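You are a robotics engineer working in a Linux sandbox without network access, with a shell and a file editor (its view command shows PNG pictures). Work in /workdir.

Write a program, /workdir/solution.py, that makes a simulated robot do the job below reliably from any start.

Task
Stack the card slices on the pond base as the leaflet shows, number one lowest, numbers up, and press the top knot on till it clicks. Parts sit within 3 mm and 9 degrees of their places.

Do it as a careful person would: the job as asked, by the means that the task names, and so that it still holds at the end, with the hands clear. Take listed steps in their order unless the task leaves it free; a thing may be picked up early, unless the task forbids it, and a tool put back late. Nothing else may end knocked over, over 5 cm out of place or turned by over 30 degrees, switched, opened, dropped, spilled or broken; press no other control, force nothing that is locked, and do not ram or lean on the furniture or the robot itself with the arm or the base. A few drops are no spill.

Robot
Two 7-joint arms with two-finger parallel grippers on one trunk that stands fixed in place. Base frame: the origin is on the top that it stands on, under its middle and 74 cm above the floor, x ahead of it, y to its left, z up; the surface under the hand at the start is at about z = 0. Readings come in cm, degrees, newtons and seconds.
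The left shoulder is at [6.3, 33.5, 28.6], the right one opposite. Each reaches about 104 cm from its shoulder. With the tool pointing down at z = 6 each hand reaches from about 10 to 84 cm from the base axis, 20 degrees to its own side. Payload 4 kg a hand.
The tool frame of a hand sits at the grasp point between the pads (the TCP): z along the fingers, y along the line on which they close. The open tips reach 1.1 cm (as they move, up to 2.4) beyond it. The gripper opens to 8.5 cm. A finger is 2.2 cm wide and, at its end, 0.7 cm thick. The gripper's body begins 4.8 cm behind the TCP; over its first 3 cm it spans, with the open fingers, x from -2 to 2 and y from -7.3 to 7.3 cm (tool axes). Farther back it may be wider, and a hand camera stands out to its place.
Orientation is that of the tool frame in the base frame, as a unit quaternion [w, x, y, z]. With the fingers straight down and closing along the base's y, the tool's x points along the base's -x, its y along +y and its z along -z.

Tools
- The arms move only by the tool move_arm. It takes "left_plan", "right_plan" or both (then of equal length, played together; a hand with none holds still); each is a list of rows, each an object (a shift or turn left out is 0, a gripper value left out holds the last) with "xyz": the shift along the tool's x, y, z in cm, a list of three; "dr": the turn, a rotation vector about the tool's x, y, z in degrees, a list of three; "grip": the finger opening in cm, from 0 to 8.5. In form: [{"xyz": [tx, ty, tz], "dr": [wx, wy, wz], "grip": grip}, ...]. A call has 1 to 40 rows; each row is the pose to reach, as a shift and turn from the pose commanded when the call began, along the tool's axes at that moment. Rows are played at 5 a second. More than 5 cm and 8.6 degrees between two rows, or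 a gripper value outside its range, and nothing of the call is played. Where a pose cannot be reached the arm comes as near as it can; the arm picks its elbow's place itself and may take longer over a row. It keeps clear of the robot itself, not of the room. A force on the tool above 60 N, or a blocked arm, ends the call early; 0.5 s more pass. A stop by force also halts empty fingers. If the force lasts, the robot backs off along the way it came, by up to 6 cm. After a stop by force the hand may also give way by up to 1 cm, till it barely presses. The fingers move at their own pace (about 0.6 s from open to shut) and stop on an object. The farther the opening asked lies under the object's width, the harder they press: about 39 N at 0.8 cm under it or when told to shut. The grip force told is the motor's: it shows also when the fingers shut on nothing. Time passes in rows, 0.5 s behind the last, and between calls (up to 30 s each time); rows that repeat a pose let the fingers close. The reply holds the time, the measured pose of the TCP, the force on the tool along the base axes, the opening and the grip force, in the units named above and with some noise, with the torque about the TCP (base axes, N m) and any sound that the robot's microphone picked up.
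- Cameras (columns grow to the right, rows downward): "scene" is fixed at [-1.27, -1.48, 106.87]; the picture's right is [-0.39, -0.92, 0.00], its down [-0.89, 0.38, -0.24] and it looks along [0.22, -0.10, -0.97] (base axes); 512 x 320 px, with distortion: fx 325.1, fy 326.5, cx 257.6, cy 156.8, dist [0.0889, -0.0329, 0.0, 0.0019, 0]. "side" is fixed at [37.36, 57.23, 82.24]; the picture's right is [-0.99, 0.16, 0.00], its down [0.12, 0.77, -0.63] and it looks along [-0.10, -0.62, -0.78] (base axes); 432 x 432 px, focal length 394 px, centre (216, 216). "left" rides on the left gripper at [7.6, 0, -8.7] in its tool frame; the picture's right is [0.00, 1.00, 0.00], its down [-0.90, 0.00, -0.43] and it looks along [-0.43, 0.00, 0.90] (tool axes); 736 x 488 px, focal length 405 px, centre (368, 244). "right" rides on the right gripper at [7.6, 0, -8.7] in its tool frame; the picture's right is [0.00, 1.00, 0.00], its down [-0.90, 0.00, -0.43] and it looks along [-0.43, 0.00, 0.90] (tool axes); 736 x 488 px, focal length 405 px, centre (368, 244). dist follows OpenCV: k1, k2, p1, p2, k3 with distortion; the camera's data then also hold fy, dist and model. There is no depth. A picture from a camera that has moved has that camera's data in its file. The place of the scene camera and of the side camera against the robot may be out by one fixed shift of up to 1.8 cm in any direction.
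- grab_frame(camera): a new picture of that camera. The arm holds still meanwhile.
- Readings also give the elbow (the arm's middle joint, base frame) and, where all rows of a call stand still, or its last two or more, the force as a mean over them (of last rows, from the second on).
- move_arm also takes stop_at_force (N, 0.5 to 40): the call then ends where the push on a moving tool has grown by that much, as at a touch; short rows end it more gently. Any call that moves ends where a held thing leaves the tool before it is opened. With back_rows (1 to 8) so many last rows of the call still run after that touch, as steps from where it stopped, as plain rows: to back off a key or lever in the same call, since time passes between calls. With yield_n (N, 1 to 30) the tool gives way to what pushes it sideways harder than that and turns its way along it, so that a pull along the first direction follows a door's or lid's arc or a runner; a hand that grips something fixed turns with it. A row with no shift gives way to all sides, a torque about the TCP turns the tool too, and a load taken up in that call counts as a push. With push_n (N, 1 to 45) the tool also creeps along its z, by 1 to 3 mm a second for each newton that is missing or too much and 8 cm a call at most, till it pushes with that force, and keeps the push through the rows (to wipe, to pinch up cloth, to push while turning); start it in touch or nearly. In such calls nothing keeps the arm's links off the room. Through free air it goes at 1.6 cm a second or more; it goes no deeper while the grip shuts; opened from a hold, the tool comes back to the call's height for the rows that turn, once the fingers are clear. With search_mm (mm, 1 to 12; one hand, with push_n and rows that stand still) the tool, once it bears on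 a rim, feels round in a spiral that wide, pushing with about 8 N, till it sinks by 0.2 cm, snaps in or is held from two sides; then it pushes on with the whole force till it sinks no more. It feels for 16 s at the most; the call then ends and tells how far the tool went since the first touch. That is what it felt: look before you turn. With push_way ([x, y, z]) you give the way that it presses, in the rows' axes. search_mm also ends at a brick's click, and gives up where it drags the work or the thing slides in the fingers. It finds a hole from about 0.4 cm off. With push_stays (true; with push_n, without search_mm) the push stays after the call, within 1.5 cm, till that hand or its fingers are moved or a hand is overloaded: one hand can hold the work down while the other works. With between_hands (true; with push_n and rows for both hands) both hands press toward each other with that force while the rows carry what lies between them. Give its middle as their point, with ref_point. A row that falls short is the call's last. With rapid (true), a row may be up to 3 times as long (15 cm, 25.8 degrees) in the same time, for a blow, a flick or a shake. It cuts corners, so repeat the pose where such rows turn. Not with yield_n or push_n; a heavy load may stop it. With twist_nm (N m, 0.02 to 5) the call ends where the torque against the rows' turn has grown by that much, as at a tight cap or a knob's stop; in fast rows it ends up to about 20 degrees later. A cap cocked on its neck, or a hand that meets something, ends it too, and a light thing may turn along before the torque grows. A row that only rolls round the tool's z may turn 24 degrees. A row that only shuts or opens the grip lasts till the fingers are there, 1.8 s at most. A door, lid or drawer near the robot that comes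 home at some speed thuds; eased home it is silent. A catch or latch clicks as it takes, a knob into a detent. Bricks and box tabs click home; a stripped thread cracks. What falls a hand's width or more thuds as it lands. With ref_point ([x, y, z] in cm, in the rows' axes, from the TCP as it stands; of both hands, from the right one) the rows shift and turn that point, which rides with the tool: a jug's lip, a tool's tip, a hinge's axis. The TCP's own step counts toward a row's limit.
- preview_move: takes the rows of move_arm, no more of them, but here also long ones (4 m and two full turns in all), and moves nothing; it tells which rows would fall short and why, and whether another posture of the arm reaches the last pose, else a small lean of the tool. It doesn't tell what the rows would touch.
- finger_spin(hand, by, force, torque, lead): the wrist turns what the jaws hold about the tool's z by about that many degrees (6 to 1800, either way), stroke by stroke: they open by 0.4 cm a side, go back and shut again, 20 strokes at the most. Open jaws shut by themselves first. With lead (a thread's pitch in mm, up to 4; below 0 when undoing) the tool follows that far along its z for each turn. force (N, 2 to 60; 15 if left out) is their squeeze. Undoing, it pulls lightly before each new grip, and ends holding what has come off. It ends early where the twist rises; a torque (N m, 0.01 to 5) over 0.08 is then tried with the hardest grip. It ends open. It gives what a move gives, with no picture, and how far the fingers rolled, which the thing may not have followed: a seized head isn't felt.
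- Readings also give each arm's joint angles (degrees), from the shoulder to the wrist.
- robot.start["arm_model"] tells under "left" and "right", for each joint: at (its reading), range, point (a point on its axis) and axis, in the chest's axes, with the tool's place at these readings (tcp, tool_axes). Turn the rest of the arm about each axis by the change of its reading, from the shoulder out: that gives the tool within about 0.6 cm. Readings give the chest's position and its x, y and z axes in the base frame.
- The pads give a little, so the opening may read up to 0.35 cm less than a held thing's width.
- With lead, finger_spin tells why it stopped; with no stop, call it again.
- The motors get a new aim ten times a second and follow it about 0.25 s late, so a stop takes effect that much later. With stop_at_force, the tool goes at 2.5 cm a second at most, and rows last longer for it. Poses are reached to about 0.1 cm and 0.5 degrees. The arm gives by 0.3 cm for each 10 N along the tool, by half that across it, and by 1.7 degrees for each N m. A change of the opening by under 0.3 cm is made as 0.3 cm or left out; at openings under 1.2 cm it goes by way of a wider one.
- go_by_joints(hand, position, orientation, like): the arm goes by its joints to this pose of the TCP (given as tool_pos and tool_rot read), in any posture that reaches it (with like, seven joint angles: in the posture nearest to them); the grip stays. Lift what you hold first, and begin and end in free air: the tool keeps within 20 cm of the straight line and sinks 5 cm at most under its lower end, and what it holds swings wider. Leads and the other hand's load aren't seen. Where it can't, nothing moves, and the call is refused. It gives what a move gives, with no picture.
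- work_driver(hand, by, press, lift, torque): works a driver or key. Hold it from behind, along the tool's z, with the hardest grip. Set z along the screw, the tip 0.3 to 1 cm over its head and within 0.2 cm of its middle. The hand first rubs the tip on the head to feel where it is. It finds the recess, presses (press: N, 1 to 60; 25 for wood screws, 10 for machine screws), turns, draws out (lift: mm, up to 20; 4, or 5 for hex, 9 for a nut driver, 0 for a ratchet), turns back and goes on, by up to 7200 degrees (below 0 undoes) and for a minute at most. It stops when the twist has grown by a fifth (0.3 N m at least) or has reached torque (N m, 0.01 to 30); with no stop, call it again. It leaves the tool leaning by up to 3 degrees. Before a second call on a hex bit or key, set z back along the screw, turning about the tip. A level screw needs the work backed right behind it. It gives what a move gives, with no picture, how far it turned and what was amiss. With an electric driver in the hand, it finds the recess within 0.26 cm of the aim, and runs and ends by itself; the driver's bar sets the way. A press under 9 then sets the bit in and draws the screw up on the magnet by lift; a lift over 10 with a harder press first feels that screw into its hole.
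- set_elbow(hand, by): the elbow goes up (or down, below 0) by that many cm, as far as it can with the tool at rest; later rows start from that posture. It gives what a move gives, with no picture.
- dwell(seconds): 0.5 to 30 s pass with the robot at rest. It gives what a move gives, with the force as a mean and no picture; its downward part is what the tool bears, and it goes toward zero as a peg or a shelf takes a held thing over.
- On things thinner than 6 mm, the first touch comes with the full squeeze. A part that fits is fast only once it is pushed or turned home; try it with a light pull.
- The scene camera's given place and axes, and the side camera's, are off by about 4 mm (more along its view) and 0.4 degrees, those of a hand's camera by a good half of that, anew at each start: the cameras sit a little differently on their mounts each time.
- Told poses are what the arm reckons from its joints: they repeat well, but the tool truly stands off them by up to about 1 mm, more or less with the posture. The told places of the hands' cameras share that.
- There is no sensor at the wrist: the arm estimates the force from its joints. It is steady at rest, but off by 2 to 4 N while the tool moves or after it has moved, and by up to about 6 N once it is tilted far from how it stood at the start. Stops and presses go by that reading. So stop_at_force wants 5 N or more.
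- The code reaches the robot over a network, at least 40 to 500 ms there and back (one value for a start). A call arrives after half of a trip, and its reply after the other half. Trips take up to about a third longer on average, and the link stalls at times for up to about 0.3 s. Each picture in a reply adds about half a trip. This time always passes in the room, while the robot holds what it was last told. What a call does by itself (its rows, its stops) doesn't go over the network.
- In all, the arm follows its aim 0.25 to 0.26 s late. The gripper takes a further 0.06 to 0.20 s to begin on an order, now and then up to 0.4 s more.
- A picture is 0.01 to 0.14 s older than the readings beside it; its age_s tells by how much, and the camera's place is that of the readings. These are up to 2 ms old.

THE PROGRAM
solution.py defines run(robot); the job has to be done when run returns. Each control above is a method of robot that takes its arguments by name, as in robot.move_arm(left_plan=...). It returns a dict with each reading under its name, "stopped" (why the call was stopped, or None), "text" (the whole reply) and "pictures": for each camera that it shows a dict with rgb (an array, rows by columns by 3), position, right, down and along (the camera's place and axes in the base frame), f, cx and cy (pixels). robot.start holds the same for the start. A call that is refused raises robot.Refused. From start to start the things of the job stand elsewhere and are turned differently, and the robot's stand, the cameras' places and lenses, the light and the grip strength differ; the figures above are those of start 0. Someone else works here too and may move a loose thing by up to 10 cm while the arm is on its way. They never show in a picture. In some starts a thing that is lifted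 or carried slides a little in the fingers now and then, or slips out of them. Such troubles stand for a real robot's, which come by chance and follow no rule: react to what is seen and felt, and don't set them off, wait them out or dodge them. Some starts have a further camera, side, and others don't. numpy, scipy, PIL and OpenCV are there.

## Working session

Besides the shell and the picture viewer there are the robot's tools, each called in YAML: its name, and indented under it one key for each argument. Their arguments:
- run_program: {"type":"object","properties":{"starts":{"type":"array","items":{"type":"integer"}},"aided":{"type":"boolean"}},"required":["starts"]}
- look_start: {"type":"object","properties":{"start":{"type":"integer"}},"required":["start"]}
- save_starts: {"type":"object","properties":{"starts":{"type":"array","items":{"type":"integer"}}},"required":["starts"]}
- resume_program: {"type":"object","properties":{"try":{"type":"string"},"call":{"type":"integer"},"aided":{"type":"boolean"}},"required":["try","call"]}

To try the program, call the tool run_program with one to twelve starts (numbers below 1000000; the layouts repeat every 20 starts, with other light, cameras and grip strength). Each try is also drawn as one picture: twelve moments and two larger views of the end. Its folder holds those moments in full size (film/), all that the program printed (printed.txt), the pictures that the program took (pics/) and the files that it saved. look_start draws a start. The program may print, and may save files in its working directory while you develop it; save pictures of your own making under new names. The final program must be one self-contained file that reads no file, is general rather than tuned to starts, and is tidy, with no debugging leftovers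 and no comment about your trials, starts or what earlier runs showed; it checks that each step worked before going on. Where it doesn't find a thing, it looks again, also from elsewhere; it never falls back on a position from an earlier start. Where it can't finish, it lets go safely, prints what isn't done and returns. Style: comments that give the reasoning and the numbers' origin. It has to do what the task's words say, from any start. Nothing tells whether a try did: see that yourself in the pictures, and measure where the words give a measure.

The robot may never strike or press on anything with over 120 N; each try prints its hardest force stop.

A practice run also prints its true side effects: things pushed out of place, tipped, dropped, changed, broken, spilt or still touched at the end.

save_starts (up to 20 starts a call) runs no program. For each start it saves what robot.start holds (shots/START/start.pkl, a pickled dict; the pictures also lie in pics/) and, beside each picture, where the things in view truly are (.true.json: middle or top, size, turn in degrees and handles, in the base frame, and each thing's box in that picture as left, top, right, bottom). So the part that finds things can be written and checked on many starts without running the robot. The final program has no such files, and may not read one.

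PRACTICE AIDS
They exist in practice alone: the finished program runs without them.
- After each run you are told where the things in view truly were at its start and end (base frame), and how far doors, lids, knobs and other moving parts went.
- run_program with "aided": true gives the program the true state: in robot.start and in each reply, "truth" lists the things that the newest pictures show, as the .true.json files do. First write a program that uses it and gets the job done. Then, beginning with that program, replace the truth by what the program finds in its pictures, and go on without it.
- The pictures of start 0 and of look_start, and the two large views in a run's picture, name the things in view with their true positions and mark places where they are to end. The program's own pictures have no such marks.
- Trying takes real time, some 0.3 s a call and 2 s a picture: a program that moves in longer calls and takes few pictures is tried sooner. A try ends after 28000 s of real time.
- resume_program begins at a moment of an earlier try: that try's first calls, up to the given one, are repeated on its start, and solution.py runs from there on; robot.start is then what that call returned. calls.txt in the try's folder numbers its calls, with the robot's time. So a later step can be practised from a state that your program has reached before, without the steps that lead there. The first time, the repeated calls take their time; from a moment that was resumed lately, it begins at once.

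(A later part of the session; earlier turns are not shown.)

View /workdir/tmp/m.png

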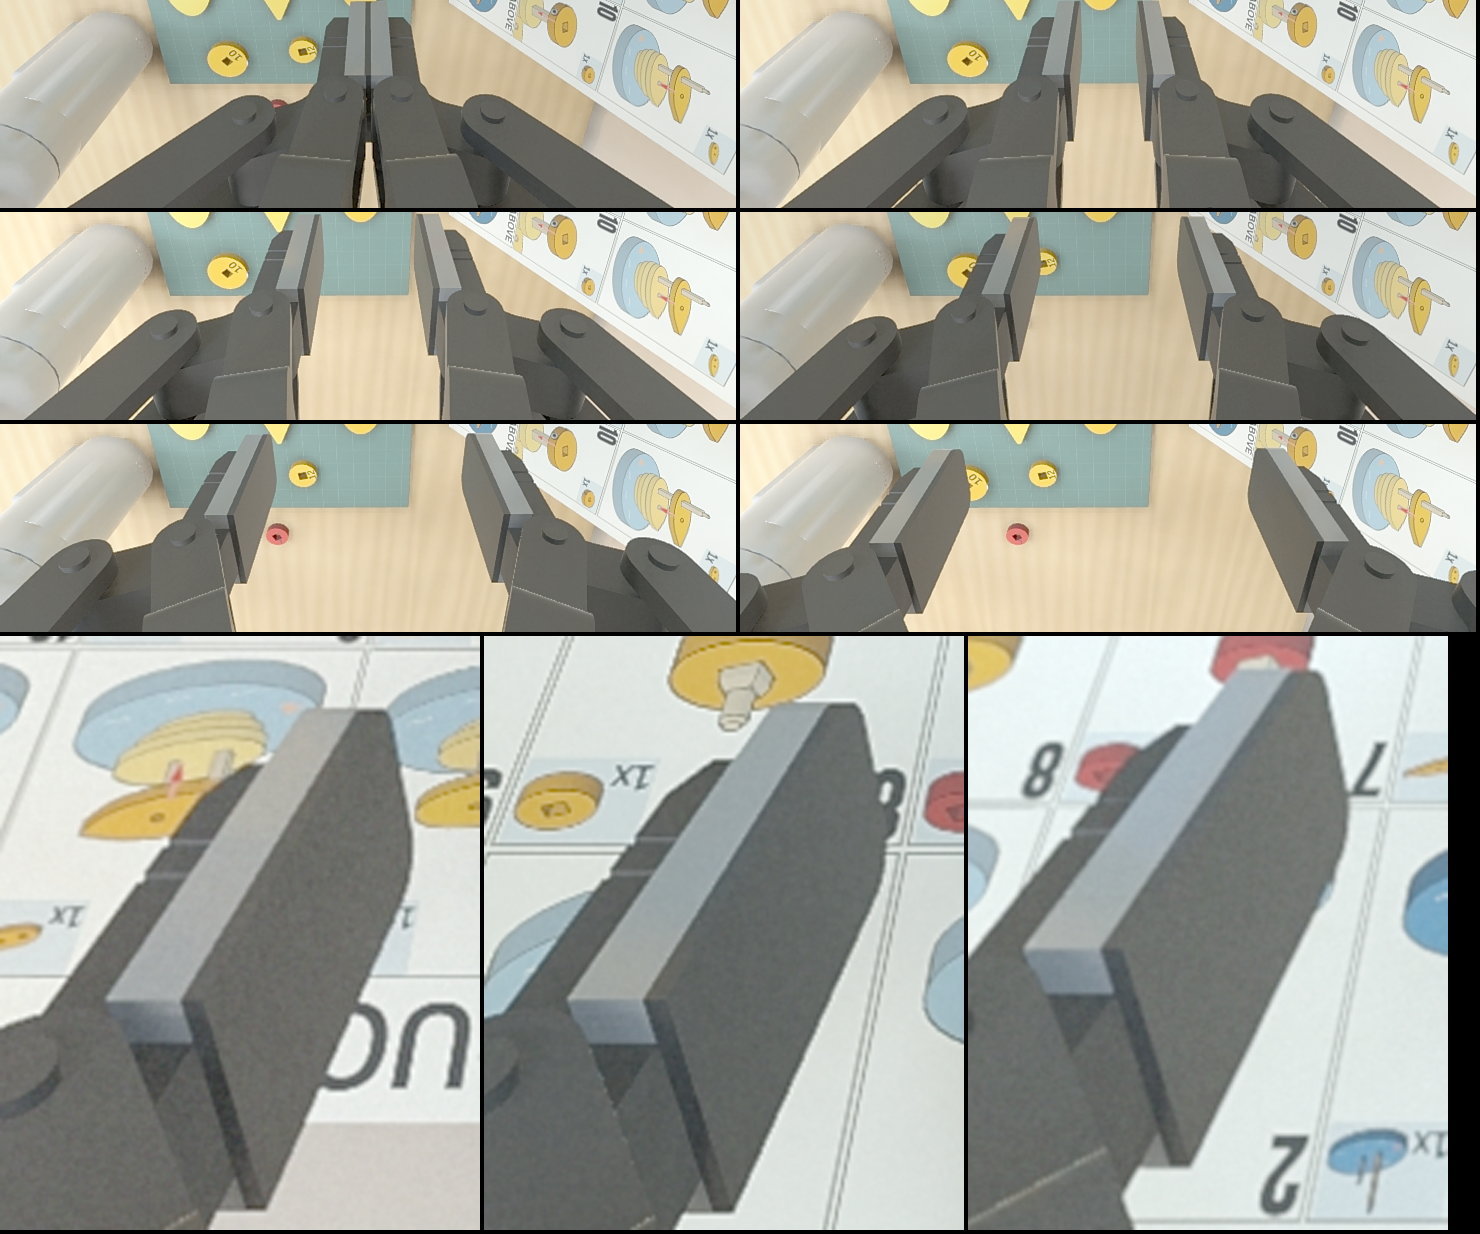

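```bash
cd /workdir; mkdir -p parts; cat > parts/10_geom.py <<'E'
import cv2
import numpy as np
from scipy.optimize import linear_sum_assignment
from scipy.spatial.transform import Rotation

# --------------------------------------------------------------------------
# Geometry. Lengths are in cm, angles in degrees, poses are 4 x 4 matrices.
# --------------------------------------------------------------------------

UP = np.array([0.0, 0.0, 1.0])


def pose(p=(0, 0, 0), rot=np.eye(3)):
    T = np.eye(4)
    T[:3, :3], T[:3, 3] = rot, p
    return T


def shift(x=0.0, y=0.0, z=0.0):
    return pose((x, y, z))


def turn(axis, degrees):
    """A turn about the x, y or z axis."""
    i, j = {"x": (1, 2), "y": (2, 0), "z": (0, 1)}[axis]
    c, s = np.cos(np.radians(degrees)), np.sin(np.radians(degrees))
    T = np.eye(4)
    T[i, i], T[i, j], T[j, i], T[j, j] = c, -s, s, c
    return T


def rotation(vector):
    """The matrix of a rotation vector in radians."""
    return cv2.Rodrigues(np.asarray(vector, float))[0]


def rotvec(rot):
    return Rotation.from_matrix(rot).as_rotvec()


def inv(T):
    return pose(-T[:3, :3].T @ T[:3, 3], T[:3, :3].T)


def apply(T, points):
    return np.asarray(points) @ T[:3, :3].T + T[:3, 3]


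def unit(v):
    return v / np.maximum(np.linalg.norm(v, axis=-1, keepdims=True), 1e-9)


def gap(A, B):
    """Distance and angle between two poses."""
    cos = (np.trace(A[:3, :3].T @ B[:3, :3]) - 1) / 2
    return np.linalg.norm(A[:3, 3] - B[:3, 3]), np.degrees(np.arccos(np.clip(cos, -1, 1)))


def tilt_of(T):
    return np.degrees(np.arccos(np.clip(T[2, 2], -1, 1)))


def yaw_of(T):
    return np.degrees(np.arctan2(T[1, 0], T[0, 0]))


def wrap(degrees):
    return (degrees + 180) % 360 - 180


def between(A, B, share):
    """The pose that far along the straight way from A to B."""
    rot = A[:3, :3] @ rotation(share * rotvec(A[:3, :3].T @ B[:3, :3]))
    return pose(A[:3, 3] + share * (B[:3, 3] - A[:3, 3]), rot)


def ring(a, b, z=0.0, x=0.0, n=48):
    """Points on a level ellipse with half axes a and b, anticlockwise."""
    t = np.arange(n) * 2 * np.pi / n
    return np.c_[x + a * np.cos(t), b * np.sin(t), np.full(n, z)]


def rectangle(a, b, z=0.0):
    return np.array([[a, -b, z], [a, b, z], [-a, b, z], [-a, -b, z]], float)


DOWN = np.diag([-1.0, 1.0, -1.0, 1.0])  # fingers down, camera on the robot's side


def hand_pose(p, yaw, pitch=0.0):
    return pose(p) @ turn("z", yaw) @ turn("y", pitch) @ DOWN
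E
cat > dev/arm0.py <<'E'
exec(open('/workdir/parts/10_geom.py').read())
import pickle
UPPER_ARM, FOREARM, WRIST = 42.08, 31.43, 30.95
MOUNT=pose((7.6,0,-8.7),np.array([[0,1,0],[-0.9028,0,-0.4301],[-0.4301,0,0.9028]]).T)
def zyz(M):
    b = np.arccos(np.clip(M[2, 2], -1, 1))
    if b < 1e-4:
        return np.degrees([0.0, b, np.arctan2(M[1, 0], M[0, 0])])
    return np.degrees([np.arctan2(M[1, 2], M[0, 2]), b, np.arctan2(M[2, 1], -M[2, 0])])
class Arm:
    def __init__(self, robot, side):
        self.robot, self.side = robot, side
        model = robot.start["arm_model"][side]
        self.limits = np.array(model["range"])
        s = 1 if side == "left" else -1
        self.signs = np.array([-s, 1, s, 1, s, 1, s])
        self.shoulder = np.array(robot.start["chest position"]) + [*model["point"][0][:2], 0]
        self.note(robot.start); self.aim=self.at
    def note(self, reply):
        w, x, y, z = reply[self.side + "_tool_rot"]
        self.at = pose(reply[self.side + "_tool_pos"], Rotation.from_quat([x, y, z, w]).as_matrix())
        self.joints = np.array(reply[self.side + "_joint angles"])
        self.opening = reply[self.side + "_opening"]
    def ik(self,T):
        d = T[:3, 3] - WRIST * T[:3, 2] - self.shoulder
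        D = np.linalg.norm(d)
        c = (D * D - UPPER_ARM**2 - FOREARM**2) / (2 * UPPER_ARM * FOREARM)
        if abs(c) >= 1: return None
        bend = np.arccos(c)
        lean = np.arccos(d[2] / D) - np.arctan2(FOREARM * np.sin(bend), UPPER_ARM + FOREARM * c)
        az, lean, bend = np.degrees([np.arctan2(d[1], d[0]), lean, bend])
        rest = inv(turn("z", az) @ turn("y", lean + bend)) @ T @ turn("z", 180)
        q = np.r_[az, lean, 0, bend, zyz(rest)] * self.signs
        ok = (q > self.limits[:, 0] + 3).all() and (q < self.limits[:, 1] - 3).all()
        return q if ok else None
    def fk(self,q):
        a = q * self.signs
        elbow = pose(self.shoulder) @ turn("z", a[0]) @ turn("y", a[1]) @ turn("z", a[2]) @ shift(z=UPPER_ARM)
        wrist = elbow @ turn("y", a[3]) @ shift(z=FOREARM)
        return wrist @ turn("z", a[4]) @ turn("y", a[5]) @ turn("z", a[6] + 180) @ shift(z=WRIST)
    def rows(self,poses,grip=None):
        rows=[]
        for T in poses:
            D=inv(self.aim)@T
            rows.append({'xyz':D[:3,3].tolist(),'dr':np.degrees(rotvec(D[:3,:3])).tolist()})
        if grip is not None: rows[0]['grip']=grip
        return rows
    def play(self,poses,grip=None,**kw):
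        while poses:
            n=1
            while n<min(40,len(poses)) and gap(self.aim,poses[n])[1]<165: n+=1
            rep=self.robot.move_arm(**{self.side+'_plan':self.rows(poses[:n],grip)},**kw)
            self.note(rep); self.aim=poses[n-1]; poses=poses[n:]
            e=gap(self.at,self.aim)
            print(self.side,n,self.aim[:3,3].round(1),np.round(e,2),self.joints,rep['stopped'],rep['time_s'])
            if rep['stopped'] or e[0]>.5: self.aim=self.at; print(rep['text'][:200]); break
        return rep
    def line(self,goal,step=4.5,**kw):
        d,a=gap(self.aim,goal); n=int(max(1,np.ceil(d/step),np.ceil(a/8.2)))
        return self.play([between(self.aim,goal,(i+1)/n) for i in range(n)],**kw)
    def route(self,goal):
        q0,q1=self.ik(self.aim),self.ik(goal)
        dense=[]
        for s in np.linspace(0,1,121):
            T=self.fk(q0+s*(q1-q0)); T[2,3]=max(T[2,3],self.aim[2,3]+s*(goal[2,3]-self.aim[2,3])); dense.append(T)
        out=[];last=self.aim
        for i in range(1,len(dense)):
            d,a=gap(last,dense[i])
            if d>4.7 or a>8.3: last=dense[i-1]; out.append(last)
        return out+[goal]
    def travel(self,goal,**kw): return self.play(self.route(goal),**kw)
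    def jump(self,goal):
        x,y,z,w=Rotation.from_matrix(goal[:3,:3]).as_quat()
        rep=self.robot.go_by_joints(hand=self.side,position=goal[:3,3].tolist(),orientation=[w,x,y,z],like=self.ik(goal).tolist())
        self.note(rep);self.aim=goal; print('jump',self.joints,rep['time_s'])
    def look(self): return self.robot.grab_frame(camera=self.side)
class Rec:
    def __init__(s,robot): s.r=robot;s.log=[];s.start=robot.start;s.Refused=robot.Refused
    def __getattr__(s,n):
        f=getattr(s.r,n)
        def g(**k):
            rep=f(**k); s.log.append((n,k,rep)); return rep
        return g
    def save(s): pickle.dump((s.start,s.log),open('log.pkl','wb'))
NUM={(7.4,4.0):1,(9.4,5.2):2,(10.8,5.8):3,(11.8,5.6):4,(12.0,4.8):5,(11.9,3.6):6,(3.0,3.0):7,(3.8,3.8):8,(6.2,4.5):9,(4.8,4.8):10,(4.4,4.4):11,(3.3,3.3):12,(1.8,1.8):13,(42.0,19.3):'L',(66.0,31.0):'B',(17.6,12.8):'P'}
E
cat > solution.py <<'E'
import sys; sys.path.insert(0,'/workdir/dev')
from arm0 import *
def run(robot):
    robot=Rec(robot)
    try: main(robot)
    finally: robot.save()
def aimat(t,dist,yaw,pitch=0):
    T=hand_pose((0,0,0),yaw,pitch); return pose(np.array(t)-apply(T@MOUNT,[0,-0.1*dist,dist]))@T
def main(robot):
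    T={NUM[tuple(th['size'][:2])]:th for th in robot.start['truth']}
    L=Arm(robot,'left');R=Arm(robot,'right')
    park={L:hand_pose((32,40,34),90,8),R:hand_pose((32,-36,34),-90,8)}
    for A in (L,R):
        A.line(shift(z=max(0,34-A.aim[2,3]))@A.aim)
        q=A.ik(A.aim)
        if q is None or np.abs(q-A.joints).max()>25:
            A.jump(A.aim if q is not None else hand_pose(A.aim[:3,3],20 if A is L else -20))
        A.travel(park[A]); A.look()
    L.travel(hand_pose((32,12,34),90,8)); L.look(); L.travel(park[L])
    R.travel(hand_pose((32,-10,34),-90,8)); R.look()
    for p,y,pt in [((17.4,30,3.3),-90,0),((17.4,30,3.3),90,20),((17.4,25,3.3),-90,0),((22.4,30,3.3),-90,0),((17.4,42,3.3),0,0)]:
        G=hand_pose(p,y,pt)
        if R.ik(G) is None or R.ik(shift(z=16)@G) is None: print('noik',p,y); continue
        r=robot.preview_move(right_plan=R.rows(R.route(shift(z=16)@G)[::2]+[shift(z=z)@G for z in (16,12,8,4,0)],grip=5.5)); print(p,y,r)
    R.travel(park[R])
    P=np.array(T['P']['centre']); rng=np.random.default_rng(int(robot.start['left_tool_pos'][0]*100))
    for A,ks in ((L,[1,6,4,8,11,9,13]),(R,[2,3,5,7,12,10])):
        for k in ks:
            if k not in T: continue
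            c=np.array(T[k]['centre']); best=[]
            for yaw in range(-180,180,30):
                for pitch in (0,15,30):
                    G=aimat(c,17,yaw,pitch); q=A.ik(G)
                    if q is None or A.ik(shift(z=14)@G) is None or np.linalg.norm(G[:2,3]-P[:2]-[0,3])<13 or q[3]>141 or abs(q[6])>160: continue
                    if (G@MOUNT)[0,3]>P[0]+21 or G[0,3]>P[0]+22: continue
                    if k==13 and abs(yaw)>40: continue
                    best.append((pitch+abs(q[6]-A.joints[6])*.1+rng.random()*10,yaw,pitch))
            if not best: continue
            _,yaw,pitch=min(best); G=aimat(c,17,yaw,pitch)
            A.travel(shift(z=14)@G)
            if k in (13,7,9,10,11,12) : A.look()
            A.line(G); A.look(); A.line(shift(z=14)@G)
        A.travel(hand_pose(P+[0,0,12],-90 if A is R else 90,0) ,grip=5); A.look()
        A.line(shift(x=4,y=2)@A.aim); A.look()
        A.travel(park[A],grip=8.5)
E
```

```text
(no output)
```

run_program:
  starts: [23,29]
  aided: true

```text
start 23: the program ran to its end; ended at 124 s after 85 calls; force stops 0; side effects: none; picture: runs/004_start23/film.png
truly, at the start (base frame, cm): body slice middle [27.4, 25.0, 1.4], turned -90.0 degrees; body slice middle [46.9, -7.5, 1.4], turned -90.0 degrees; body slice middle [27.4, -7.5, 1.4], turned -90.0 degrees; body slice middle [47.2, 21.0, 1.4], turned 14.0 degrees; body slice middle [37.4, -7.5, 1.4], turned -90.0 degrees; body slice middle [37.4, 25.0, 1.4], turned -90.0 degrees; neck slice middle [42.9, -24.8, 1.1], turned 133.0 degrees; head slice middle [27.4, 37.0, 1.4], turned -90.0 degrees; beak slice middle [39.4, 48.1, 0.5], turned -158.0 degrees; eye slice middle [23.0, -22.8, 1.4], turned -122.0 degrees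; head slice middle [53.2, 40.9, 1.3], turned 165.0 degrees; head slice middle [36.9, -24.4, 1.2], turned 99.0 degrees; top knot middle [52.4, -7.9, 1.8], turned -149.0 degrees; pond base middle [32.9, 9.0, 8.6], turned -90.0 degrees; duck model board middle [37.4, 9.0, 0.5], turned -90.0 degrees; duck model leaflet middle [65.8, 10.2, 13.3], turned -92.0 degrees
truly, at the end (base frame, cm): body slice middle [27.4, 25.0, 1.4], turned -90.0 degrees; body slice middle [46.9, -7.5, 1.4], turned -90.0 degrees; body slice middle [27.4, -7.5, 1.4], turned -90.0 degrees; body slice middle [47.2, 21.0, 1.4], turned 14.0 degrees; body slice middle [37.4, -7.5, 1.4], turned -90.0 degrees; body slice middle [37.4, 25.0, 1.4], turned -90.0 degrees; neck slice middle [42.9, -24.8, 1.1], turned 133.0 degrees; head slice middle [27.4, 37.0, 1.4], turned -90.0 degrees; beak slice middle [39.4, 48.1, 0.5], turned -158.0 degrees; eye slice middle [23.0, -22.8, 1.4], turned -122.0 degrees; head slice middle [53.2, 40.9, 1.3], turned 165.0 degrees; head slice middle [36.9, -24.4, 1.2], turned 99.0 degrees; top knot middle [52.4, -7.9, 1.8], turned -149.0 degrees; pond base middle [32.9, 9.0, 8.6], turned -90.0 degrees
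 None 62.6
left 15 [54.2 -7.9 23.2] [0.08 0.43] [ 37.4  50.1  -8.3  43.1   6.5  87.4 136.7] None 66.4
left 4 [54.2 -7.9  9.2] [0.07 0.11] [ 37.1  55.4  -7.3  58.4   6.6  66.5 136.2] None 68.5
left 4 [54.2 -7.9 23.2] [0.09 0.2 ] [ 37.1  49.5  -8.9  44.3   6.8  86.5 136.8] None 70.6
left 11 [32.9  9.  20.6] [0.05 0.36] [ 50.1  13.9  10.5 110.9  -3.   55.5  51.6] None 73.7
left 1 [36.9 11.  20.6] [0.02 0.23] [ 44.4  16.3  11.6 107.5  -3.8  56.7  58.8] None 76.0
left 8 [32. 40. 34.] [0.05 0.39] [  8.6  -4.9  29.3 105.1  -4.9  82.  111.2] None 79.5
right 9 [48.5 -8.4 22.8] [0.07 0.23] [ 25.6  28.7  -6.8  83.6   3.5  68.  117.3] None 82.9
right 4 [48.5 -8.4  8.8] [0.08 0.26] [ 26.4  39.1  -5.6  94.6   4.8  46.7 116.2] None 84.5
right 4 [48.5 -8.4 22.8] [0.04 0.23] [ 26.   28.6  -6.1  83.7   3.1  67.8 117.7] None 86.7
right 5 [29.  -8.4 22.8] [0.08 0.26] [ 36.    9.7 -12.5 111.8   2.5  58.6 100.6] None 88.5
right 4 [29.  -8.4  8.8] [0.05 0.26] [ 39.9  25.3  -8.7 124.3   7.   31.   96.3] None 90.2
right 4 [29.  -8.4 22.8] [0.09 0.31] [ 35.5   9.7 -12.8 111.8   2.5  58.6 100.7] None 92.3
right 4 [38.3 -9.1 22.8] [0.06 0.15] [ 34.   17.6  -2.9 100.9   0.8  61.6  82.8] None 94.0
right 4 [38.3 -9.1  8.8] [0.05 0.11] [ 33.8  30.6  -3.4 112.5   2.7  37.   81.2] None 95.7
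right 4 [38.3 -9.1 22.8] [0.07 0.26] [ 33.4  17.4  -3.7 101.    1.1  61.5  82.6] None 97.9
right 4 [ 42.9 -26.6  22.5] [0.07 0.23] [ 17.1  14.2   9.5 106.3  -2.7  59.8  83.4] None 99.7
right 4 [ 42.9 -26.6   8.5] [0.05 0.26] [ 14.4  28.5   6.5 117.9  -5.5  34.1  85.8] None 101.7
right 4 [ 42.9 -26.6  22.5] [0.06 0.  ] [ 16.9  14.1   9.1 106.5  -2.5  59.6  83.2] None 103.8
right 4 [ 37.8 -26.   22.6] [0.07 0.25] [ 15.2   7.8   3.2 114.3  -0.3  57.7 108.2] None 105.4
right 4 [ 37.8 -26.    8.6] [0.1  0.15] [ 14.9  24.2   3.5 126.7  -2.6  29.3 110.4] None 107.4
right 4 [ 37.8 -26.   22.6] [0.05 0.28] [ 14.9   7.8   2.9 114.3  -0.3  57.6 108. ] None 109.4
right 5 [ 26.2 -24.6  22.1] [0.06 0.31] [  9.3   2.8   0.2 123.6 -10.1  65.6 146.2] None 111.3
right 4 [ 26.2 -24.6   8.1] [0.08 0.24] [  9.2  22.9   0.3 136.4 -16.9  33.7 156.5] None 113.3
right 4 [ 26.2 -24.6  22.1] [0.09 0.37] [ 10.1   2.6   1.2 123.7 -10.1  65.5 146.3] None 115.3
right 9 [32.9  9.  20.6] [0.08 0.23] [ 77.9  33.   33.8  85.1 -19.1  67.8  49.1] None 118.0
right 1 [36.9 11.  20.6] [0.05 0.36] [ 72.6  37.7  32.4  76.4 -20.3  71.7  51. ] None 119.4
right 12 [ 32. -36.  34.] [0.09 0.18] [ 38.4  -9.7  45.9 106.9  -0.9  80.9  97.1] None 123.8

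start 29: the program ran to its end; ended at 108 s after 71 calls; force stops 0; side effects: none; picture: runs/004_start29/film.png
truly, at the start (base frame, cm): body slice middle [17.4, 30.0, 1.4], turned -90.0 degrees; body slice middle [36.9, -2.5, 1.4], turned -90.0 degrees; body slice middle [17.4, -2.5, 1.4], turned -90.0 degrees; body slice middle [37.8, 21.6, 1.4], turned -179.0 degrees; body slice middle [27.4, -2.5, 1.4], turned -90.0 degrees; body slice middle [27.4, 30.0, 1.4], turned -90.0 degrees; neck slice middle [44.3, -17.8, 1.0], turned 119.0 degrees; head slice middle [17.4, 42.0, 1.4], turned -90.0 degrees; beak slice middle [44.3, 43.1, 1.1], turned -26.0 degrees; eye slice middle [19.1, -12.0, 1.4], turned 92.0 degrees; head slice middle [35.8, 42.3, 1.4], turned -19.0 degrees; head slice middle [43.3, -9.4, 1.2], turned 98.0 degrees; top knot middle [44.6, 11.1, 0.9], turned -107.0 degrees; duck model leaflet middle [56.9, 14.0, 13.3], turned -90.0 degrees; pond base middle [22.9, 14.0, 8.6], turned -90.0 degrees; duck model board middle [27.4, 14.0, 0.5], turned -90.0 degrees
truly, at the end (base frame, cm): body slice middle [17.4, 30.0, 1.4], turned -90.0 degrees; body slice middle [36.9, -2.5, 1.4], turned -90.0 degrees; body slice middle [17.4, -2.5, 1.4], turned -90.0 degrees; body slice middle [37.8, 21.6, 1.4], turned -179.0 degrees; body slice middle [27.4, -2.5, 1.4], turned -90.0 degrees; body slice middle [27.4, 30.0, 1.4], turned -90.0 degrees; neck slice middle [44.3, -17.8, 1.0], turned 119.0 degrees; head slice middle [17.4, 42.0, 1.4], turned -90.0 degrees; beak slice middle [50.1, 41.0, 0.5], turned -27.0 degrees; eye slice middle [19.1, -12.0, 1.4], turned 92.0 degrees; head slice middle [35.8, 42.3, 1.4], turned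 -19.0 degrees; head slice middle [43.3, -9.4, 1.2], turned 98.0 degrees; top knot middle [44.6, 11.1, 0.9], turned -107.0 degrees; pond base middle [22.9, 14.0, 8.6], turned -90.0 degrees; duck model board middle [27.4, 14.0, 0.5], turned -90.0 degrees; duck model leaflet middle [56.9, 14.0, 13.3], turned -90.0 degrees
15.7  -2.3  57.9 113.5] None 49.5
left 9 [39.7 45.7 20.6] [0.07 0.22] [-21.3  10.   27.6 127.2 -47.9  48.5 112.4] None 52.0
left 4 [39.7 45.7  6.6] [0.04 0.22] [-38.1  32.2   9.3 136.2 -84.6  33.9 156.7] None 53.6
left 4 [39.7 45.7 20.6] [0.11 0.27] [-21.7   9.7  27.2 127.5 -47.9  48.2 112.5] None 55.4
left 10 [22.9 14.  20.6] [0.06 0.2 ] [ 33.9   1.  -14.5 126.5   0.5  52.5  41.3] None 58.0
left 1 [26.9 16.  20.6] [0.07 0.26] [ 28.8   3.  -10.2 124.4   0.4  52.7  50.8] None 59.1
left 7 [32. 40. 34.] [0.  0.3] [ -1.6  -4.4  20.5 105.   -6.   82.1 112.8] None 61.3
right 9 [38.5 -3.4 22.8] [0.09 0.2 ] [ 36.3  22.3  -8.2  94.2   3.6  63.8 104.2] None 64.6
right 4 [38.5 -3.4  8.8] [0.02 0.28] [ 38.5  34.   -5.5 105.4   5.   40.8 103. ] None 66.8
right 4 [38.5 -3.4 22.8] [0.07 0.23] [ 36.4  22.4  -8.4  94.1   3.7  63.8 104. ] None 69.2
right 5 [19.  -3.4 22.8] [0.11 0.44] [ 51.5   8.4 -16.9 113.9   3.2  58.1  79.9] None 70.9
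right 4 [19.  -3.4  8.8] [0.11 0.31] [ 57.7  24.5 -11.1 126.6   9.6  29.8  73.5] None 72.5
right 4 [19.  -3.4 22.8] [0.07 0.35] [ 51.9   8.3 -16.3 113.9   2.9  58.1  80.3] None 74.1
right 3 [29.  -3.4 22.8] [0.1  0.35] [ 44.5  14.5  -9.6 105.7   3.   60.1  94.5] None 76.1
right 4 [29.  -3.4  8.8] [0.11 0.3 ] [ 46.7  28.4  -7.5 117.6   6.6  34.5  91. ] None 77.7
right 4 [29.  -3.4 22.8] [0.11 0.2 ] [ 43.1  14.5 -11.3 105.7   3.4  60.1  94. ] None 79.5
right 12 [ 41.7 -22.4  20.5] [0.1  0.12] [  0.8   8.5   7.7 128.3 -47.3  40.5 102.8] None 82.6
right 4 [ 41.7 -22.4   6.5] [0.14 0.23] [ -4.2  32.    2.1 137.9 -96.3  28.4 159.7] None 84.5
right 4 [ 41.7 -22.4  20.5] [0.09 0.29] [ 18.2   8.7  27.2 128.9 -50.2  42.9 106.1] None 86.3
right 12 [ 44.9 -10.3  22.6] [0.05 0.12] [ 39.6  23.4  13.6  92.8  -6.   64.4 125.5] None 89.5
right 4 [ 44.9 -10.3   8.6] [0.08 0.26] [ 37.8  35.1  11.2 103.6  -9.5  42.3 128.5] None 91.2
right 4 [ 44.9 -10.3  22.6] [0.06 0.12] [ 39.2  23.4  13.   92.8  -5.7  64.5 125.2] None 93.6
right 6 [ 20.7 -12.9  22.8] [0.07 0.16] [ 57.4  -2.5   3.6 125.    0.3  57.4  96. ] None 95.5
right 4 [ 20.7 -12.9   8.8] [0.05 0.23] [ 58.   17.5   5.3 139.7  -4.   23.1 100.8] None 97.1
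right 4 [ 20.7 -12.9  22.8] [0.03 0.26] [ 58.4  -2.5   4.7 124.9   0.2  57.4  96.2] None 98.8
right 8 [22.9 14.  20.6] [0.04 0.11] [77.1 30.6 11.1 84.6 -6.1 65.3 25. ] None 101.8
right 1 [26.9 16.  20.6] [0.08 0.11] [73.1 34.8 10.8 77.1 -6.5 68.6 28.2] None 103.6
right 14 [ 32. -36.  34.] [0.14 0.32] [ 19.7  -7.5  31.3 106.9  -4.2  81.1 101.9] None 107.5
```

```bash
cd /workdir; ls runs; cut -c1-700 runs/*start29/printed.txt | head -60
```

```text
002_start0
003_start0
004_start23
004_start29
left 1 [48.8 35.2 34. ] [0.02 0.11] [  22.8   17.3   36.2   82.5  -10.2   83.3 -166.8] None 0.9
jump [ -5.9  16.3  -3.8  81.2   1.   82.6 161.9] 18.3
left 9 [32. 40. 34.] [0.08 0.29] [-15.7  -3.7   7.5 104.4  -6.8  82.4 114.1] None 20.7
right 1 [37.3 -5.1 34. ] [0. 0.] [ 34.8  15.3  -9.2  82.6   2.5  82.3 135.9] None 21.8
right 11 [ 32. -36.  34.] [0.04 0.34] [  2.1  -5.9  16.2 106.3  -6.2  81.4 104.7] None 24.7
left 7 [32. 12. 34.] [0.06 0.23] [ 11.3   0.8 -21.5 100.4  -6.5  74.7  58.7] None 27.1
left 7 [32. 40. 34.] [0.02 0.15] [-14.9  -3.8   8.2 104.7  -6.9  82.2 114.2] None 29.5
right 6 [ 32. -10.  34.] [0.07 0.33] [ 25.1   1.9 -10.9  99.2  -6.3  74.3  55.2] None 31.5
(17.4, 30, 3.3) -90 {'stopped': None, 'text': 'right hand would fall short: row 6, 7, 8, 9, 10, 11 (row 6: the arm would meet the other arm; short by 1.9 cm and 0.0 degrees; no clear posture reaches the last pose from here; it does with the tool turned by [0.0, 30.0, 0.0] degrees about the base axes)', 'right hand would fall short': 'row 6, 7, 8, 9, 10, 11 (row 6: the arm would meet the other arm; short by 1.9 cm and 0.0 degrees; no clear posture reaches the last pose from here; it does with the tool turned by [0.0, 30.0, 0.0] degrees about the base axes)', 'truth': [{'name': 'body slice', 'centre': [17.4, 30.0,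 1.4], 'size': [7.4, 4.0, 1.0], 'yaw': -90.0, 'tilt': 0, 'foot_top_z': [0.9, 1.9]
noik (17.4, 30, 3.3) 90
(17.4, 25, 3.3) -90 {'stopped': None, 'text': 'every row is in reach', 'every row is in reach': '', 'truth': [{'name': 'body slice', 'centre': [17.4, 30.0, 1.4], 'size': [7.4, 4.0, 1.0], 'yaw': -90.0, 'tilt': 0, 'foot_top_z': [0.9, 1.9]}, {'name': 'body slice', 'centre': [36.9, -2.5, 1.4], 'size': [9.4, 5.2, 1.0], 'yaw': -90.0, 'tilt': 0, 'foot_top_z': [0.9, 1.9]}, {'name': 'body slice', 'centre': [17.4, -2.5, 1.4], 'size': [10.8, 5.8, 1.0], 'yaw': -90.0, 'tilt': 0, 'foot_top_z': [0.9, 1.9]}, {'name': 'body slice', 'centre': [37.8, 21.6, 1.4], 'size': [11.8, 5.6, 1.0], 'yaw': -179.0, 'tilt': 0, 'foot_top_z': [0.9, 1.9]}, {'name': 'body slice', 'centre': [27.4, -2.5, 1.4], 'size': [12.0, 4.8,
(22.4, 30, 3.3) -90 {'stopped': None, 'text': 'every row is in reach', 'every row is in reach': '', 'truth': [{'name': 'body slice', 'centre': [17.4, 30.0, 1.4], 'size': [7.4, 4.0, 1.0], 'yaw': -90.0, 'tilt': 0, 'foot_top_z': [0.9, 1.9]}, {'name': 'body slice', 'centre': [36.9, -2.5, 1.4], 'size': [9.4, 5.2, 1.0], 'yaw': -90.0, 'tilt': 0, 'foot_top_z': [0.9, 1.9]}, {'name': 'body slice', 'centre': [17.4, -2.5, 1.4], 'size': [10.8, 5.8, 1.0], 'yaw': -90.0, 'tilt': 0, 'foot_top_z': [0.9, 1.9]}, {'name': 'body slice', 'centre': [37.8, 21.6, 1.4], 'size': [11.8, 5.6, 1.0], 'yaw': -179.0, 'tilt': 0, 'foot_top_z': [0.9, 1.9]}, {'name': 'body slice', 'centre': [27.4, -2.5, 1.4], 'size': [12.0, 4.8,
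noik (17.4, 42, 3.3) 0
right 6 [ 32. -36.  34.] [0.08 0.29] [  1.   -5.9  14.8 106.4  -6.2  81.3 105. ] None 34.9
left 4 [29.2 33.2 22.1] [0.08 0.21] [-10.7   3.8   4.4 122.7 -12.   64.8 141.5] None 36.4
left 4 [29.2 33.2  8.1] [0.06 0.11] [-12.5  23.3   3.3 135.3 -21.4  34.1 154.7] None 37.8
left 4 [29.2 33.2 22.1] [0.07 0.36] [-10.    3.3   5.3 122.9 -12.   64.7 141.4] None 39.4
left 4 [38.7 23.2 22.8] [0.03 0.15] [ 18.7   9.9   2.4 111.3  -0.4  58.8 104. ] None 41.2
left 4 [38.7 23.2  8.8] [0.04 0.15] [ 18.8  25.2   2.9 123.8  -2.3  31.2 105.9] None 42.6
left 4 [38.7 23.2 22.8] [0.09 0.27] [ 18.4   9.7   2.2 111.4  -0.4  58.6 104. ] None 44.3
left 5 [35.8 44.1 22.8] [0.04 0.23] [ -4.7   6.7  17.7 115.5  -2.3  58.  113.3] None 46.1
left 4 [35.8 44.1  8.8] [0.03 0.38] [ -7.8  23.5  16.3 128.2 -12.4  29.8 123.5] None 47.8
left 4 [35.8 44.1 22.8] [0.08 0.27] [ -3.1   6.6  19.3 115.7  -2.3  57.9 113.5] None 49.5
left 9 [39.7 45.7 20.6] [0.07 0.22] [-21.3  10.   27.6 127.2 -47.9  48.5 112.4] None 52.0
left 4 [39.7 45.7  6.6] [0.04 0.22] [-38.1  32.2   9.3 136.2 -84.6  33.9 156.7] None 53.6
left 4 [39.7 45.7 20.6] [0.11 0.27] [-21.7   9.7  27.2 127.5 -47.9  48.2 112.5] None 55.4
left 10 [22.9 14.  20.6] [0.06 0.2 ] [ 33.9   1.  -14.5 126.5   0.5  52.5  41.3] None 58.0
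left 1 [26.9 16.  20.6] [0.07 0.26] [ 28.8   3.  -10.2 124.4   0.4  52.7  50.8] None 59.1
left 7 [32. 40. 34.] [0.  0.3] [ -1.6  -4.4  20.5 105.   -6.   82.1 112.8] None 61.3
right 9 [38.5 -3.4 22.8] [0.09 0.2 ] [ 36.3  22.3  -8.2  94.2   3.6  63.8 104.2] None 64.6
right 4 [38.5 -3.4  8.8] [0.02 0.28] [ 38.5  34.   -5.5 105.4   5.   40.8 103. ] None 66.8
right 4 [38.5 -3.4 22.8] [0.07 0.23] [ 36.4  22.4  -8.4  94.1   3.7  63.8 104. ] None 69.2
right 5 [19.  -3.4 22.8] [0.11 0.44] [ 51.5   8.4 -16.9 113.9   3.2  58.1  79.9] None 70.9
right 4 [19.  -3.4  8.8] [0.11 0.31] [ 57.7  24.5 -11.1 126.6   9.6  29.8  73.5] None 72.5
right 4 [19.  -3.4 22.8] [0.07 0.35] [ 51.9   8.3 -16.3 113.9   2.9  58.1  80.3] None 74.1
right 3 [29.  -3.4 22.8] [0.1  0.35] [ 44.5  14.5  -9.6 105.7   3.   60.1  94.5] None 76.1
right 4 [29.  -3.4  8.8] [0.11 0.3 ] [ 46.7  28.4  -7.5 117.6   6.6  34.5  91. ] None 77.7
right 4 [29.  -3.4 22.8] [0.11 0.2 ] [ 43.1  14.5 -11.3 105.7   3.4  60.1  94. ] None 79.5
right 12 [ 41.7 -22.4  20.5] [0.1  0.12] [  0.8   8.5   7.7 128.3 -47.3  40.5 102.8] None 82.6
right 4 [ 41.7 -22.4   6.5] [0.14 0.23] [ -4.2  32.    2.1 137.9 -96.3  28.4 159.7] None 84.5
right 4 [ 41.7 -22.4  20.5] [0.09 0.29] [ 18.2   8.7  27.2 128.9 -50.2  42.9 106.1] None 86.3
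right 12 [ 44.9 -10.3  22.6] [0.05 0.12] [ 39.6  23.4  13.6  92.8  -6.   64.4 125.5] None 89.5
right 4 [ 44.9 -10.3   8.6] [0.08 0.26] [ 37.8  35.1  11.2 103.6  -9.5  42.3 128.5] None 91.2
right 4 [ 44.9 -10.3  22.6] [0.06 0.12] [ 39.2  23.4  13.   92.8  -5.7  64.5 125.2] None 93.6
right 6 [ 20.7 -12.9  22.8] [0.07 0.16] [ 57.4  -2.5   3.6 125.    0.3  57.4  96. ] None 95.5
right 4 [ 20.7 -12.9   8.8] [0.05 0.23] [ 58.   17.5   5.3 139.7  -4.   23.1 100.8] None 97.1
right 4 [ 20.7 -12.9  22.8] [0.03 0.26] [ 58.4  -2.5   4.7 124.9   0.2  57.4  96.2] None 98.8
right 8 [22.9 14.  20.6] [0.04 0.11] [77.1 30.6 11.1 84.6 -6.1 65.3 25. ] None 101.8
right 1 [26.9 16.  20.6] [0.08 0.11] [73.1 34.8 10.8 77.1 -6.5 68.6 28.2] None 103.6
right 14 [ 32. -36.  34.] [0.14 0.32] [ 19.7  -7.5  31.3 106.9  -4.2  81.1 101.9] None 107.5
```

```bash
cd /workdir
sed -i 's/^def run(robot):/def run(robot):\n    sys.stdout=open("log.txt","w",buffering=1)/' solution.py; sed -i '/for p,y,pt in/,/r=robot.preview_move/d' solution.py
```

```text
(no output)
```

run_program:
  starts: [25,26,27,30,33,35]
  aided: true

```text
start 25: the program ran to its end; ended at 88 s after 68 calls; force stops 0; side effects: none; picture: runs/005_start25/film.png
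truly, at the start (base frame, cm): body slice middle [17.4, 30.0, 1.4], turned -90.0 degrees; body slice middle [36.9, -2.5, 1.4], turned -90.0 degrees; body slice middle [17.4, -2.5, 1.4], turned -90.0 degrees; body slice middle [42.5, 14.5, 1.4], turned -91.0 degrees; body slice middle [27.4, -2.5, 1.4], turned -90.0 degrees; body slice middle [27.4, 30.0, 1.4], turned -90.0 degrees; neck slice middle [34.5, -17.8, 1.4], turned 87.0 degrees; head slice middle [19.1, 52.7, 0.5], turned 117.0 degrees; beak slice middle [39.2, 49.3, 0.9], turned -155.0 degrees; eye slice middle [5.1, -16.2, 0.5], turned 38.0 degrees; head slice middle [35.3, 39.3, 1.4], turned 15.0 degrees; head slice middle [26.7, -24.0, 0.5], turned -86.0 degrees; top knot middle [45.2, -3.3, 0.9], turned -35.0 degrees; duck model leaflet middle [56.9, 14.0, 13.3], turned -90.0 degrees; duck model board middle [27.4, 14.0, 0.5], turned -90.0 degrees; pond base middle [22.9, 14.0, 8.6], turned -90.0 degrees
truly, at the end (base frame, cm): body slice middle [17.4, 30.0, 1.4], turned -90.0 degrees; body slice middle [36.9, -2.5, 1.4], turned -90.0 degrees; body slice middle [17.4, -2.5, 1.4], turned -90.0 degrees; body slice middle [42.5, 14.5, 1.4], turned -91.0 degrees; body slice middle [27.4, -2.5, 1.4], turned -90.0 degrees; body slice middle [27.4, 30.0, 1.4], turned -90.0 degrees; neck slice middle [34.5, -17.8, 1.4], turned 87.0 degrees; head slice middle [19.1, 52.7, 0.5], turned 117.0 degrees; beak slice middle [39.2, 49.3, 0.9], turned -155.0 degrees; eye slice middle [5.1, -16.2, 0.5], turned 38.0 degrees; head slice middle [35.3, 39.3, 1.4], turned 15.0 degrees; head slice middle [26.7, -24.0, 0.5], turned -86.0 degrees; top knot middle [45.2, -3.3, 0.9], turned -35.0 degrees; pond base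 middle [22.9, 14.0, 8.6], turned -90.0 degrees; duck model board middle [27.4, 14.0, 0.5], turned -90.0 degrees; duck model leaflet middle [56.9, 14.0, 13.3], turned -90.0 degrees

start 26: the program ran to its end; ended at 108 s after 69 calls; force stops 0; side effects: none; picture: runs/005_start26/film.png
truly, at the start (base frame, cm): body slice middle [17.4, 25.0, 1.4], turned -90.0 degrees; body slice middle [36.9, -7.5, 1.4], turned -90.0 degrees; body slice middle [17.4, -7.5, 1.4], turned -90.0 degrees; body slice middle [39.9, 18.9, 1.4], turned 51.0 degrees; body slice middle [27.4, -7.5, 1.4], turned -90.0 degrees; body slice middle [27.4, 25.0, 1.4], turned -90.0 degrees; neck slice middle [34.3, -21.8, 1.4], turned -2.0 degrees; head slice middle [17.4, 37.0, 1.4], turned -90.0 degrees; beak slice middle [36.9, 36.5, 1.4], turned -90.0 degrees; eye slice middle [10.7, -19.9, 1.1], turned -110.0 degrees; head slice middle [43.8, 46.3, 0.5], turned 48.0 degrees; head slice middle [39.6, -19.0, 1.4], turned 17.0 degrees; top knot middle [42.5, -6.1, 1.8], turned -40.0 degrees; duck model leaflet middle [56.9, 9.0, 13.3], turned -90.0 degrees; duck model board middle [27.4, 9.0, 0.5], turned -90.0 degrees; pond base middle [22.9, 9.0, 8.6], turned -90.0 degrees
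truly, at the end (base frame, cm): body slice middle [17.4, 25.0, 1.4], turned -90.0 degrees; body slice middle [36.9, -7.5, 1.4], turned -90.0 degrees; body slice middle [17.4, -7.5, 1.4], turned -90.0 degrees; body slice middle [39.9, 18.9, 1.4], turned 51.0 degrees; body slice middle [27.4, -7.5, 1.4], turned -90.0 degrees; body slice middle [27.4, 25.0, 1.4], turned -90.0 degrees; neck slice middle [34.3, -21.8, 1.4], turned -2.0 degrees; head slice middle [17.4, 37.0, 1.4], turned -90.0 degrees; beak slice middle [36.9, 36.5, 1.4], turned -90.0 degrees; eye slice middle [10.7, -19.9, 1.1], turned -110.0 degrees; head slice middle [43.8, 46.3, 0.5], turned 48.0 degrees; head slice middle [39.6, -19.0, 1.4], turned 17.0 degrees; top knot middle [42.5, -6.1, 1.8], turned -40.0 degrees

start 27: the program ran to its end; ended at 88 s after 72 calls; force stops 0; side effects: none; picture: runs/005_start27/film.png
truly, at the start (base frame, cm): body slice middle [22.4, 30.0, 1.4], turned -90.0 degrees; body slice middle [41.9, -2.5, 1.4], turned -90.0 degrees; body slice middle [22.4, -2.5, 1.4], turned -90.0 degrees; body slice middle [41.9, 30.0, 1.4], turned -90.0 degrees; body slice middle [32.4, -2.5, 1.4], turned -90.0 degrees; body slice middle [32.4, 30.0, 1.4], turned -90.0 degrees; neck slice middle [42.3, -23.8, 0.5], turned -138.0 degrees; head slice middle [22.4, 42.0, 1.4], turned -90.0 degrees; beak slice middle [38.2, 43.1, 1.4], turned 103.0 degrees; eye slice middle [16.3, -17.5, 1.2], turned -27.0 degrees; head slice middle [27.9, 50.8, 0.5], turned 103.0 degrees; head slice middle [43.5, -14.5, 1.4], turned 33.0 degrees; top knot middle [49.5, 23.2, 0.9], turned -4.0 degrees; pond base middle [27.9, 14.0, 8.6], turned -90.0 degrees; duck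 model board middle [32.4, 14.0, 0.5], turned -90.0 degrees; duck model leaflet middle [61.9, 14.0, 13.3], turned -90.0 degrees
truly, at the end (base frame, cm): body slice middle [22.4, 30.0, 1.4], turned -90.0 degrees; body slice middle [41.9, -2.5, 1.4], turned -90.0 degrees; body slice middle [22.4, -2.5, 1.4], turned -90.0 degrees; body slice middle [41.9, 30.0, 1.4], turned -90.0 degrees; body slice middle [32.4, -2.5, 1.4], turned -90.0 degrees; body slice middle [32.4, 30.0, 1.4], turned -90.0 degrees; neck slice middle [42.3, -23.8, 0.5], turned -138.0 degrees; head slice middle [22.4, 42.0, 1.4], turned -90.0 degrees; beak slice middle [38.2, 43.1, 1.4], turned 103.0 degrees; eye slice middle [16.3, -17.5, 1.2], turned -27.0 degrees; head slice middle [27.9, 50.8, 0.5], turned 103.0 degrees; head slice middle [43.5, -14.5, 1.4], turned 33.0 degrees; top knot middle [49.5, 23.2, 0.9], turned -4.0 degrees; pond base middle [27.9, 14.0, 8.6], turned -90.0 degrees; duck model board middle [32.4, 14.0, 0.5], turned -90.0 degrees

start 30: the program ran to its end; ended at 98 s after 78 calls; force stops 0; side effects: none; picture: runs/005_start30/film.png
truly, at the start (base frame, cm): body slice middle [22.4, 15.0, 1.4], turned -90.0 degrees; body slice middle [48.1, -17.6, 1.3], turned 89.0 degrees; body slice middle [22.4, -17.5, 1.4], turned -90.0 degrees; body slice middle [43.4, 14.9, 1.4], turned 78.0 degrees; body slice middle [32.4, -17.5, 1.4], turned -90.0 degrees; body slice middle [32.4, 15.0, 1.4], turned -90.0 degrees; neck slice middle [39.4, -40.2, 0.5], turned 140.0 degrees; head slice middle [22.4, 27.0, 1.4], turned -90.0 degrees; beak slice middle [45.0, 32.2, 1.4], turned 166.0 degrees; eye slice middle [25.2, -29.1, 1.4], turned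 -69.0 degrees; head slice middle [33.3, 37.6, 0.5], turned -68.0 degrees; head slice middle [48.3, -39.0, 0.5], turned -82.0 degrees; top knot middle [47.6, -0.3, 1.8], turned 92.0 degrees; duck model leaflet middle [61.9, -1.0, 13.3], turned -90.0 degrees; duck model board middle [32.4, -1.0, 0.5], turned -90.0 degrees; pond base middle [27.9, -1.0, 8.6], turned -90.0 degrees
truly, at the end (base frame, cm): body slice middle [22.4, 15.0, 1.4], turned -90.0 degrees; body slice middle [48.1, -17.6, 1.3], turned 89.0 degrees; body slice middle [22.4, -17.5, 1.4], turned -90.0 degrees; body slice middle [43.4, 14.9, 1.4], turned 78.0 degrees; body slice middle [32.4, -17.5, 1.4], turned -90.0 degrees; body slice middle [32.4, 15.0, 1.4], turned -90.0 degrees; neck slice middle [39.4, -40.2, 0.5], turned 140.0 degrees; head slice middle [22.4, 27.0, 1.4], turned -90.0 degrees; beak slice middle [45.0, 32.2, 1.4], turned 166.0 degrees; eye slice middle [25.2, -29.1, 1.4], turned -69.0 degrees; head slice middle [33.3, 37.6, 0.5], turned -68.0 degrees; head slice middle [48.3, -39.0, 0.5], turned -82.0 degrees; top knot middle [47.6, -0.3, 1.8], turned 92.0 degrees

start 33: the program ran to its end; ended at 101 s after 64 calls; force stops 0; side effects: none; picture: runs/005_start33/film.png
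truly, at the start (base frame, cm): body slice middle [17.4, 25.0, 1.4], turned -90.0 degrees; body slice middle [36.9, -7.5, 1.4], turned -90.0 degrees; body slice middle [17.4, -7.5, 1.4], turned -90.0 degrees; body slice middle [36.9, 25.0, 1.4], turned -90.0 degrees; body slice middle [27.4, -7.5, 1.4], turned -90.0 degrees; body slice middle [27.4, 25.0, 1.4], turned -90.0 degrees; neck slice middle [40.2, -24.4, 1.3], turned 77.0 degrees; head slice middle [17.4, 37.0, 1.4], turned -90.0 degrees; beak slice middle [40.3, 44.9, 0.9], turned -130.0 degrees; eye slice middle [18.5, -19.3, 1.4], turned -116.0 degrees; head slice middle [44.2, 36.2, 1.1], turned 73.0 degrees; head slice middle [25.0, -29.7, 0.5], turned 43.0 degrees; top knot middle [47.3, 24.5, 0.9], turned 98.0 degrees; duck model leaflet middle [55.3, -0.9, 13.3], turned -88.0 degrees; pond base middle [22.9, 9.0, 8.6], turned -90.0 degrees; duck model board middle [27.4, 9.0, 0.5], turned -90.0 degrees
truly, at the end (base frame, cm): body slice middle [17.4, 25.0, 1.4], turned -90.0 degrees; body slice middle [36.9, -7.5, 1.4], turned -90.0 degrees; body slice middle [17.4, -7.5, 1.4], turned -90.0 degrees; body slice middle [36.9, 25.0, 1.4], turned -90.0 degrees; body slice middle [27.4, -7.5, 1.4], turned -90.0 degrees; body slice middle [27.4, 25.0, 1.4], turned -90.0 degrees; neck slice middle [40.2, -24.4, 1.3], turned 77.0 degrees; head slice middle [17.4, 37.0, 1.4], turned -90.0 degrees; beak slice middle [40.3, 44.9, 0.9], turned -130.0 degrees; eye slice middle [18.5, -19.3, 1.4], turned -116.0 degrees; head slice middle [48.7, 31.2, 0.5], turned 73.0 degrees; head slice middle [25.0, -29.7, 0.5], turned 43.0 degrees; top knot middle [47.3, 24.5, 0.9], turned 98.0 degrees

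start 35: the program ran to its end; ended at 115 s after 73 calls; force stops 0; side effects: none; picture: runs/005_start35/film.png
truly, at the start (base frame, cm): body slice middle [22.4, 25.0, 1.4], turned -90.0 degrees; body slice middle [41.9, -7.5, 1.4], turned -90.0 degrees; body slice middle [22.4, -7.5, 1.4], turned -90.0 degrees; body slice middle [44.7, 18.1, 1.4], turned -64.0 degrees; body slice middle [32.4, -7.5, 1.4], turned -90.0 degrees; body slice middle [48.5, -5.1, 1.2], turned 83.0 degrees; neck slice middle [41.1, -27.8, 0.5], turned 8.0 degrees; head slice middle [22.4, 37.0, 1.4], turned -90.0 degrees; beak slice middle [44.5, 48.6, 0.5], turned -51.0 degrees; eye slice middle [17.4, -22.8, 1.4], turned -131.0 degrees; head slice middle [40.5, 32.4, 1.4], turned -33.0 degrees; head slice middle [45.5, -19.6, 1.4], turned -1.0 degrees; top knot middle [45.6, 7.1, 1.8], turned -121.0 degrees; duck model leaflet middle [61.9, 9.0, 13.3], turned -90.0 degrees; duck model board middle [32.4, 9.0, 0.5], turned -90.0 degrees; pond base middle [27.9, 9.0, 8.6], turned -90.0 degrees
truly, at the end (base frame, cm): body slice middle [22.4, 25.0, 1.4], turned -90.0 degrees; body slice middle [41.9, -7.5, 1.4], turned -90.0 degrees; body slice middle [22.4, -7.5, 1.4], turned -90.0 degrees; body slice middle [44.7, 18.1, 1.4], turned -64.0 degrees; body slice middle [32.4, -7.5, 1.4], turned -90.0 degrees; body slice middle [48.5, -5.1, 1.2], turned 83.0 degrees; neck slice middle [41.1, -27.8, 0.5], turned 8.0 degrees; head slice middle [22.4, 37.0, 1.4], turned -90.0 degrees; beak slice middle [44.5, 48.6, 0.5], turned -51.0 degrees; eye slice middle [17.4, -22.8, 1.4], turned -131.0 degrees; head slice middle [40.5, 32.4, 1.4], turned -33.0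 degrees; head slice middle [45.5, -19.6, 1.4], turned -1.0 degrees; top knot middle [45.6, 7.1, 1.8], turned -121.0 degrees; pond base middle [27.9, 9.0, 8.6], turned -90.0 degrees
```

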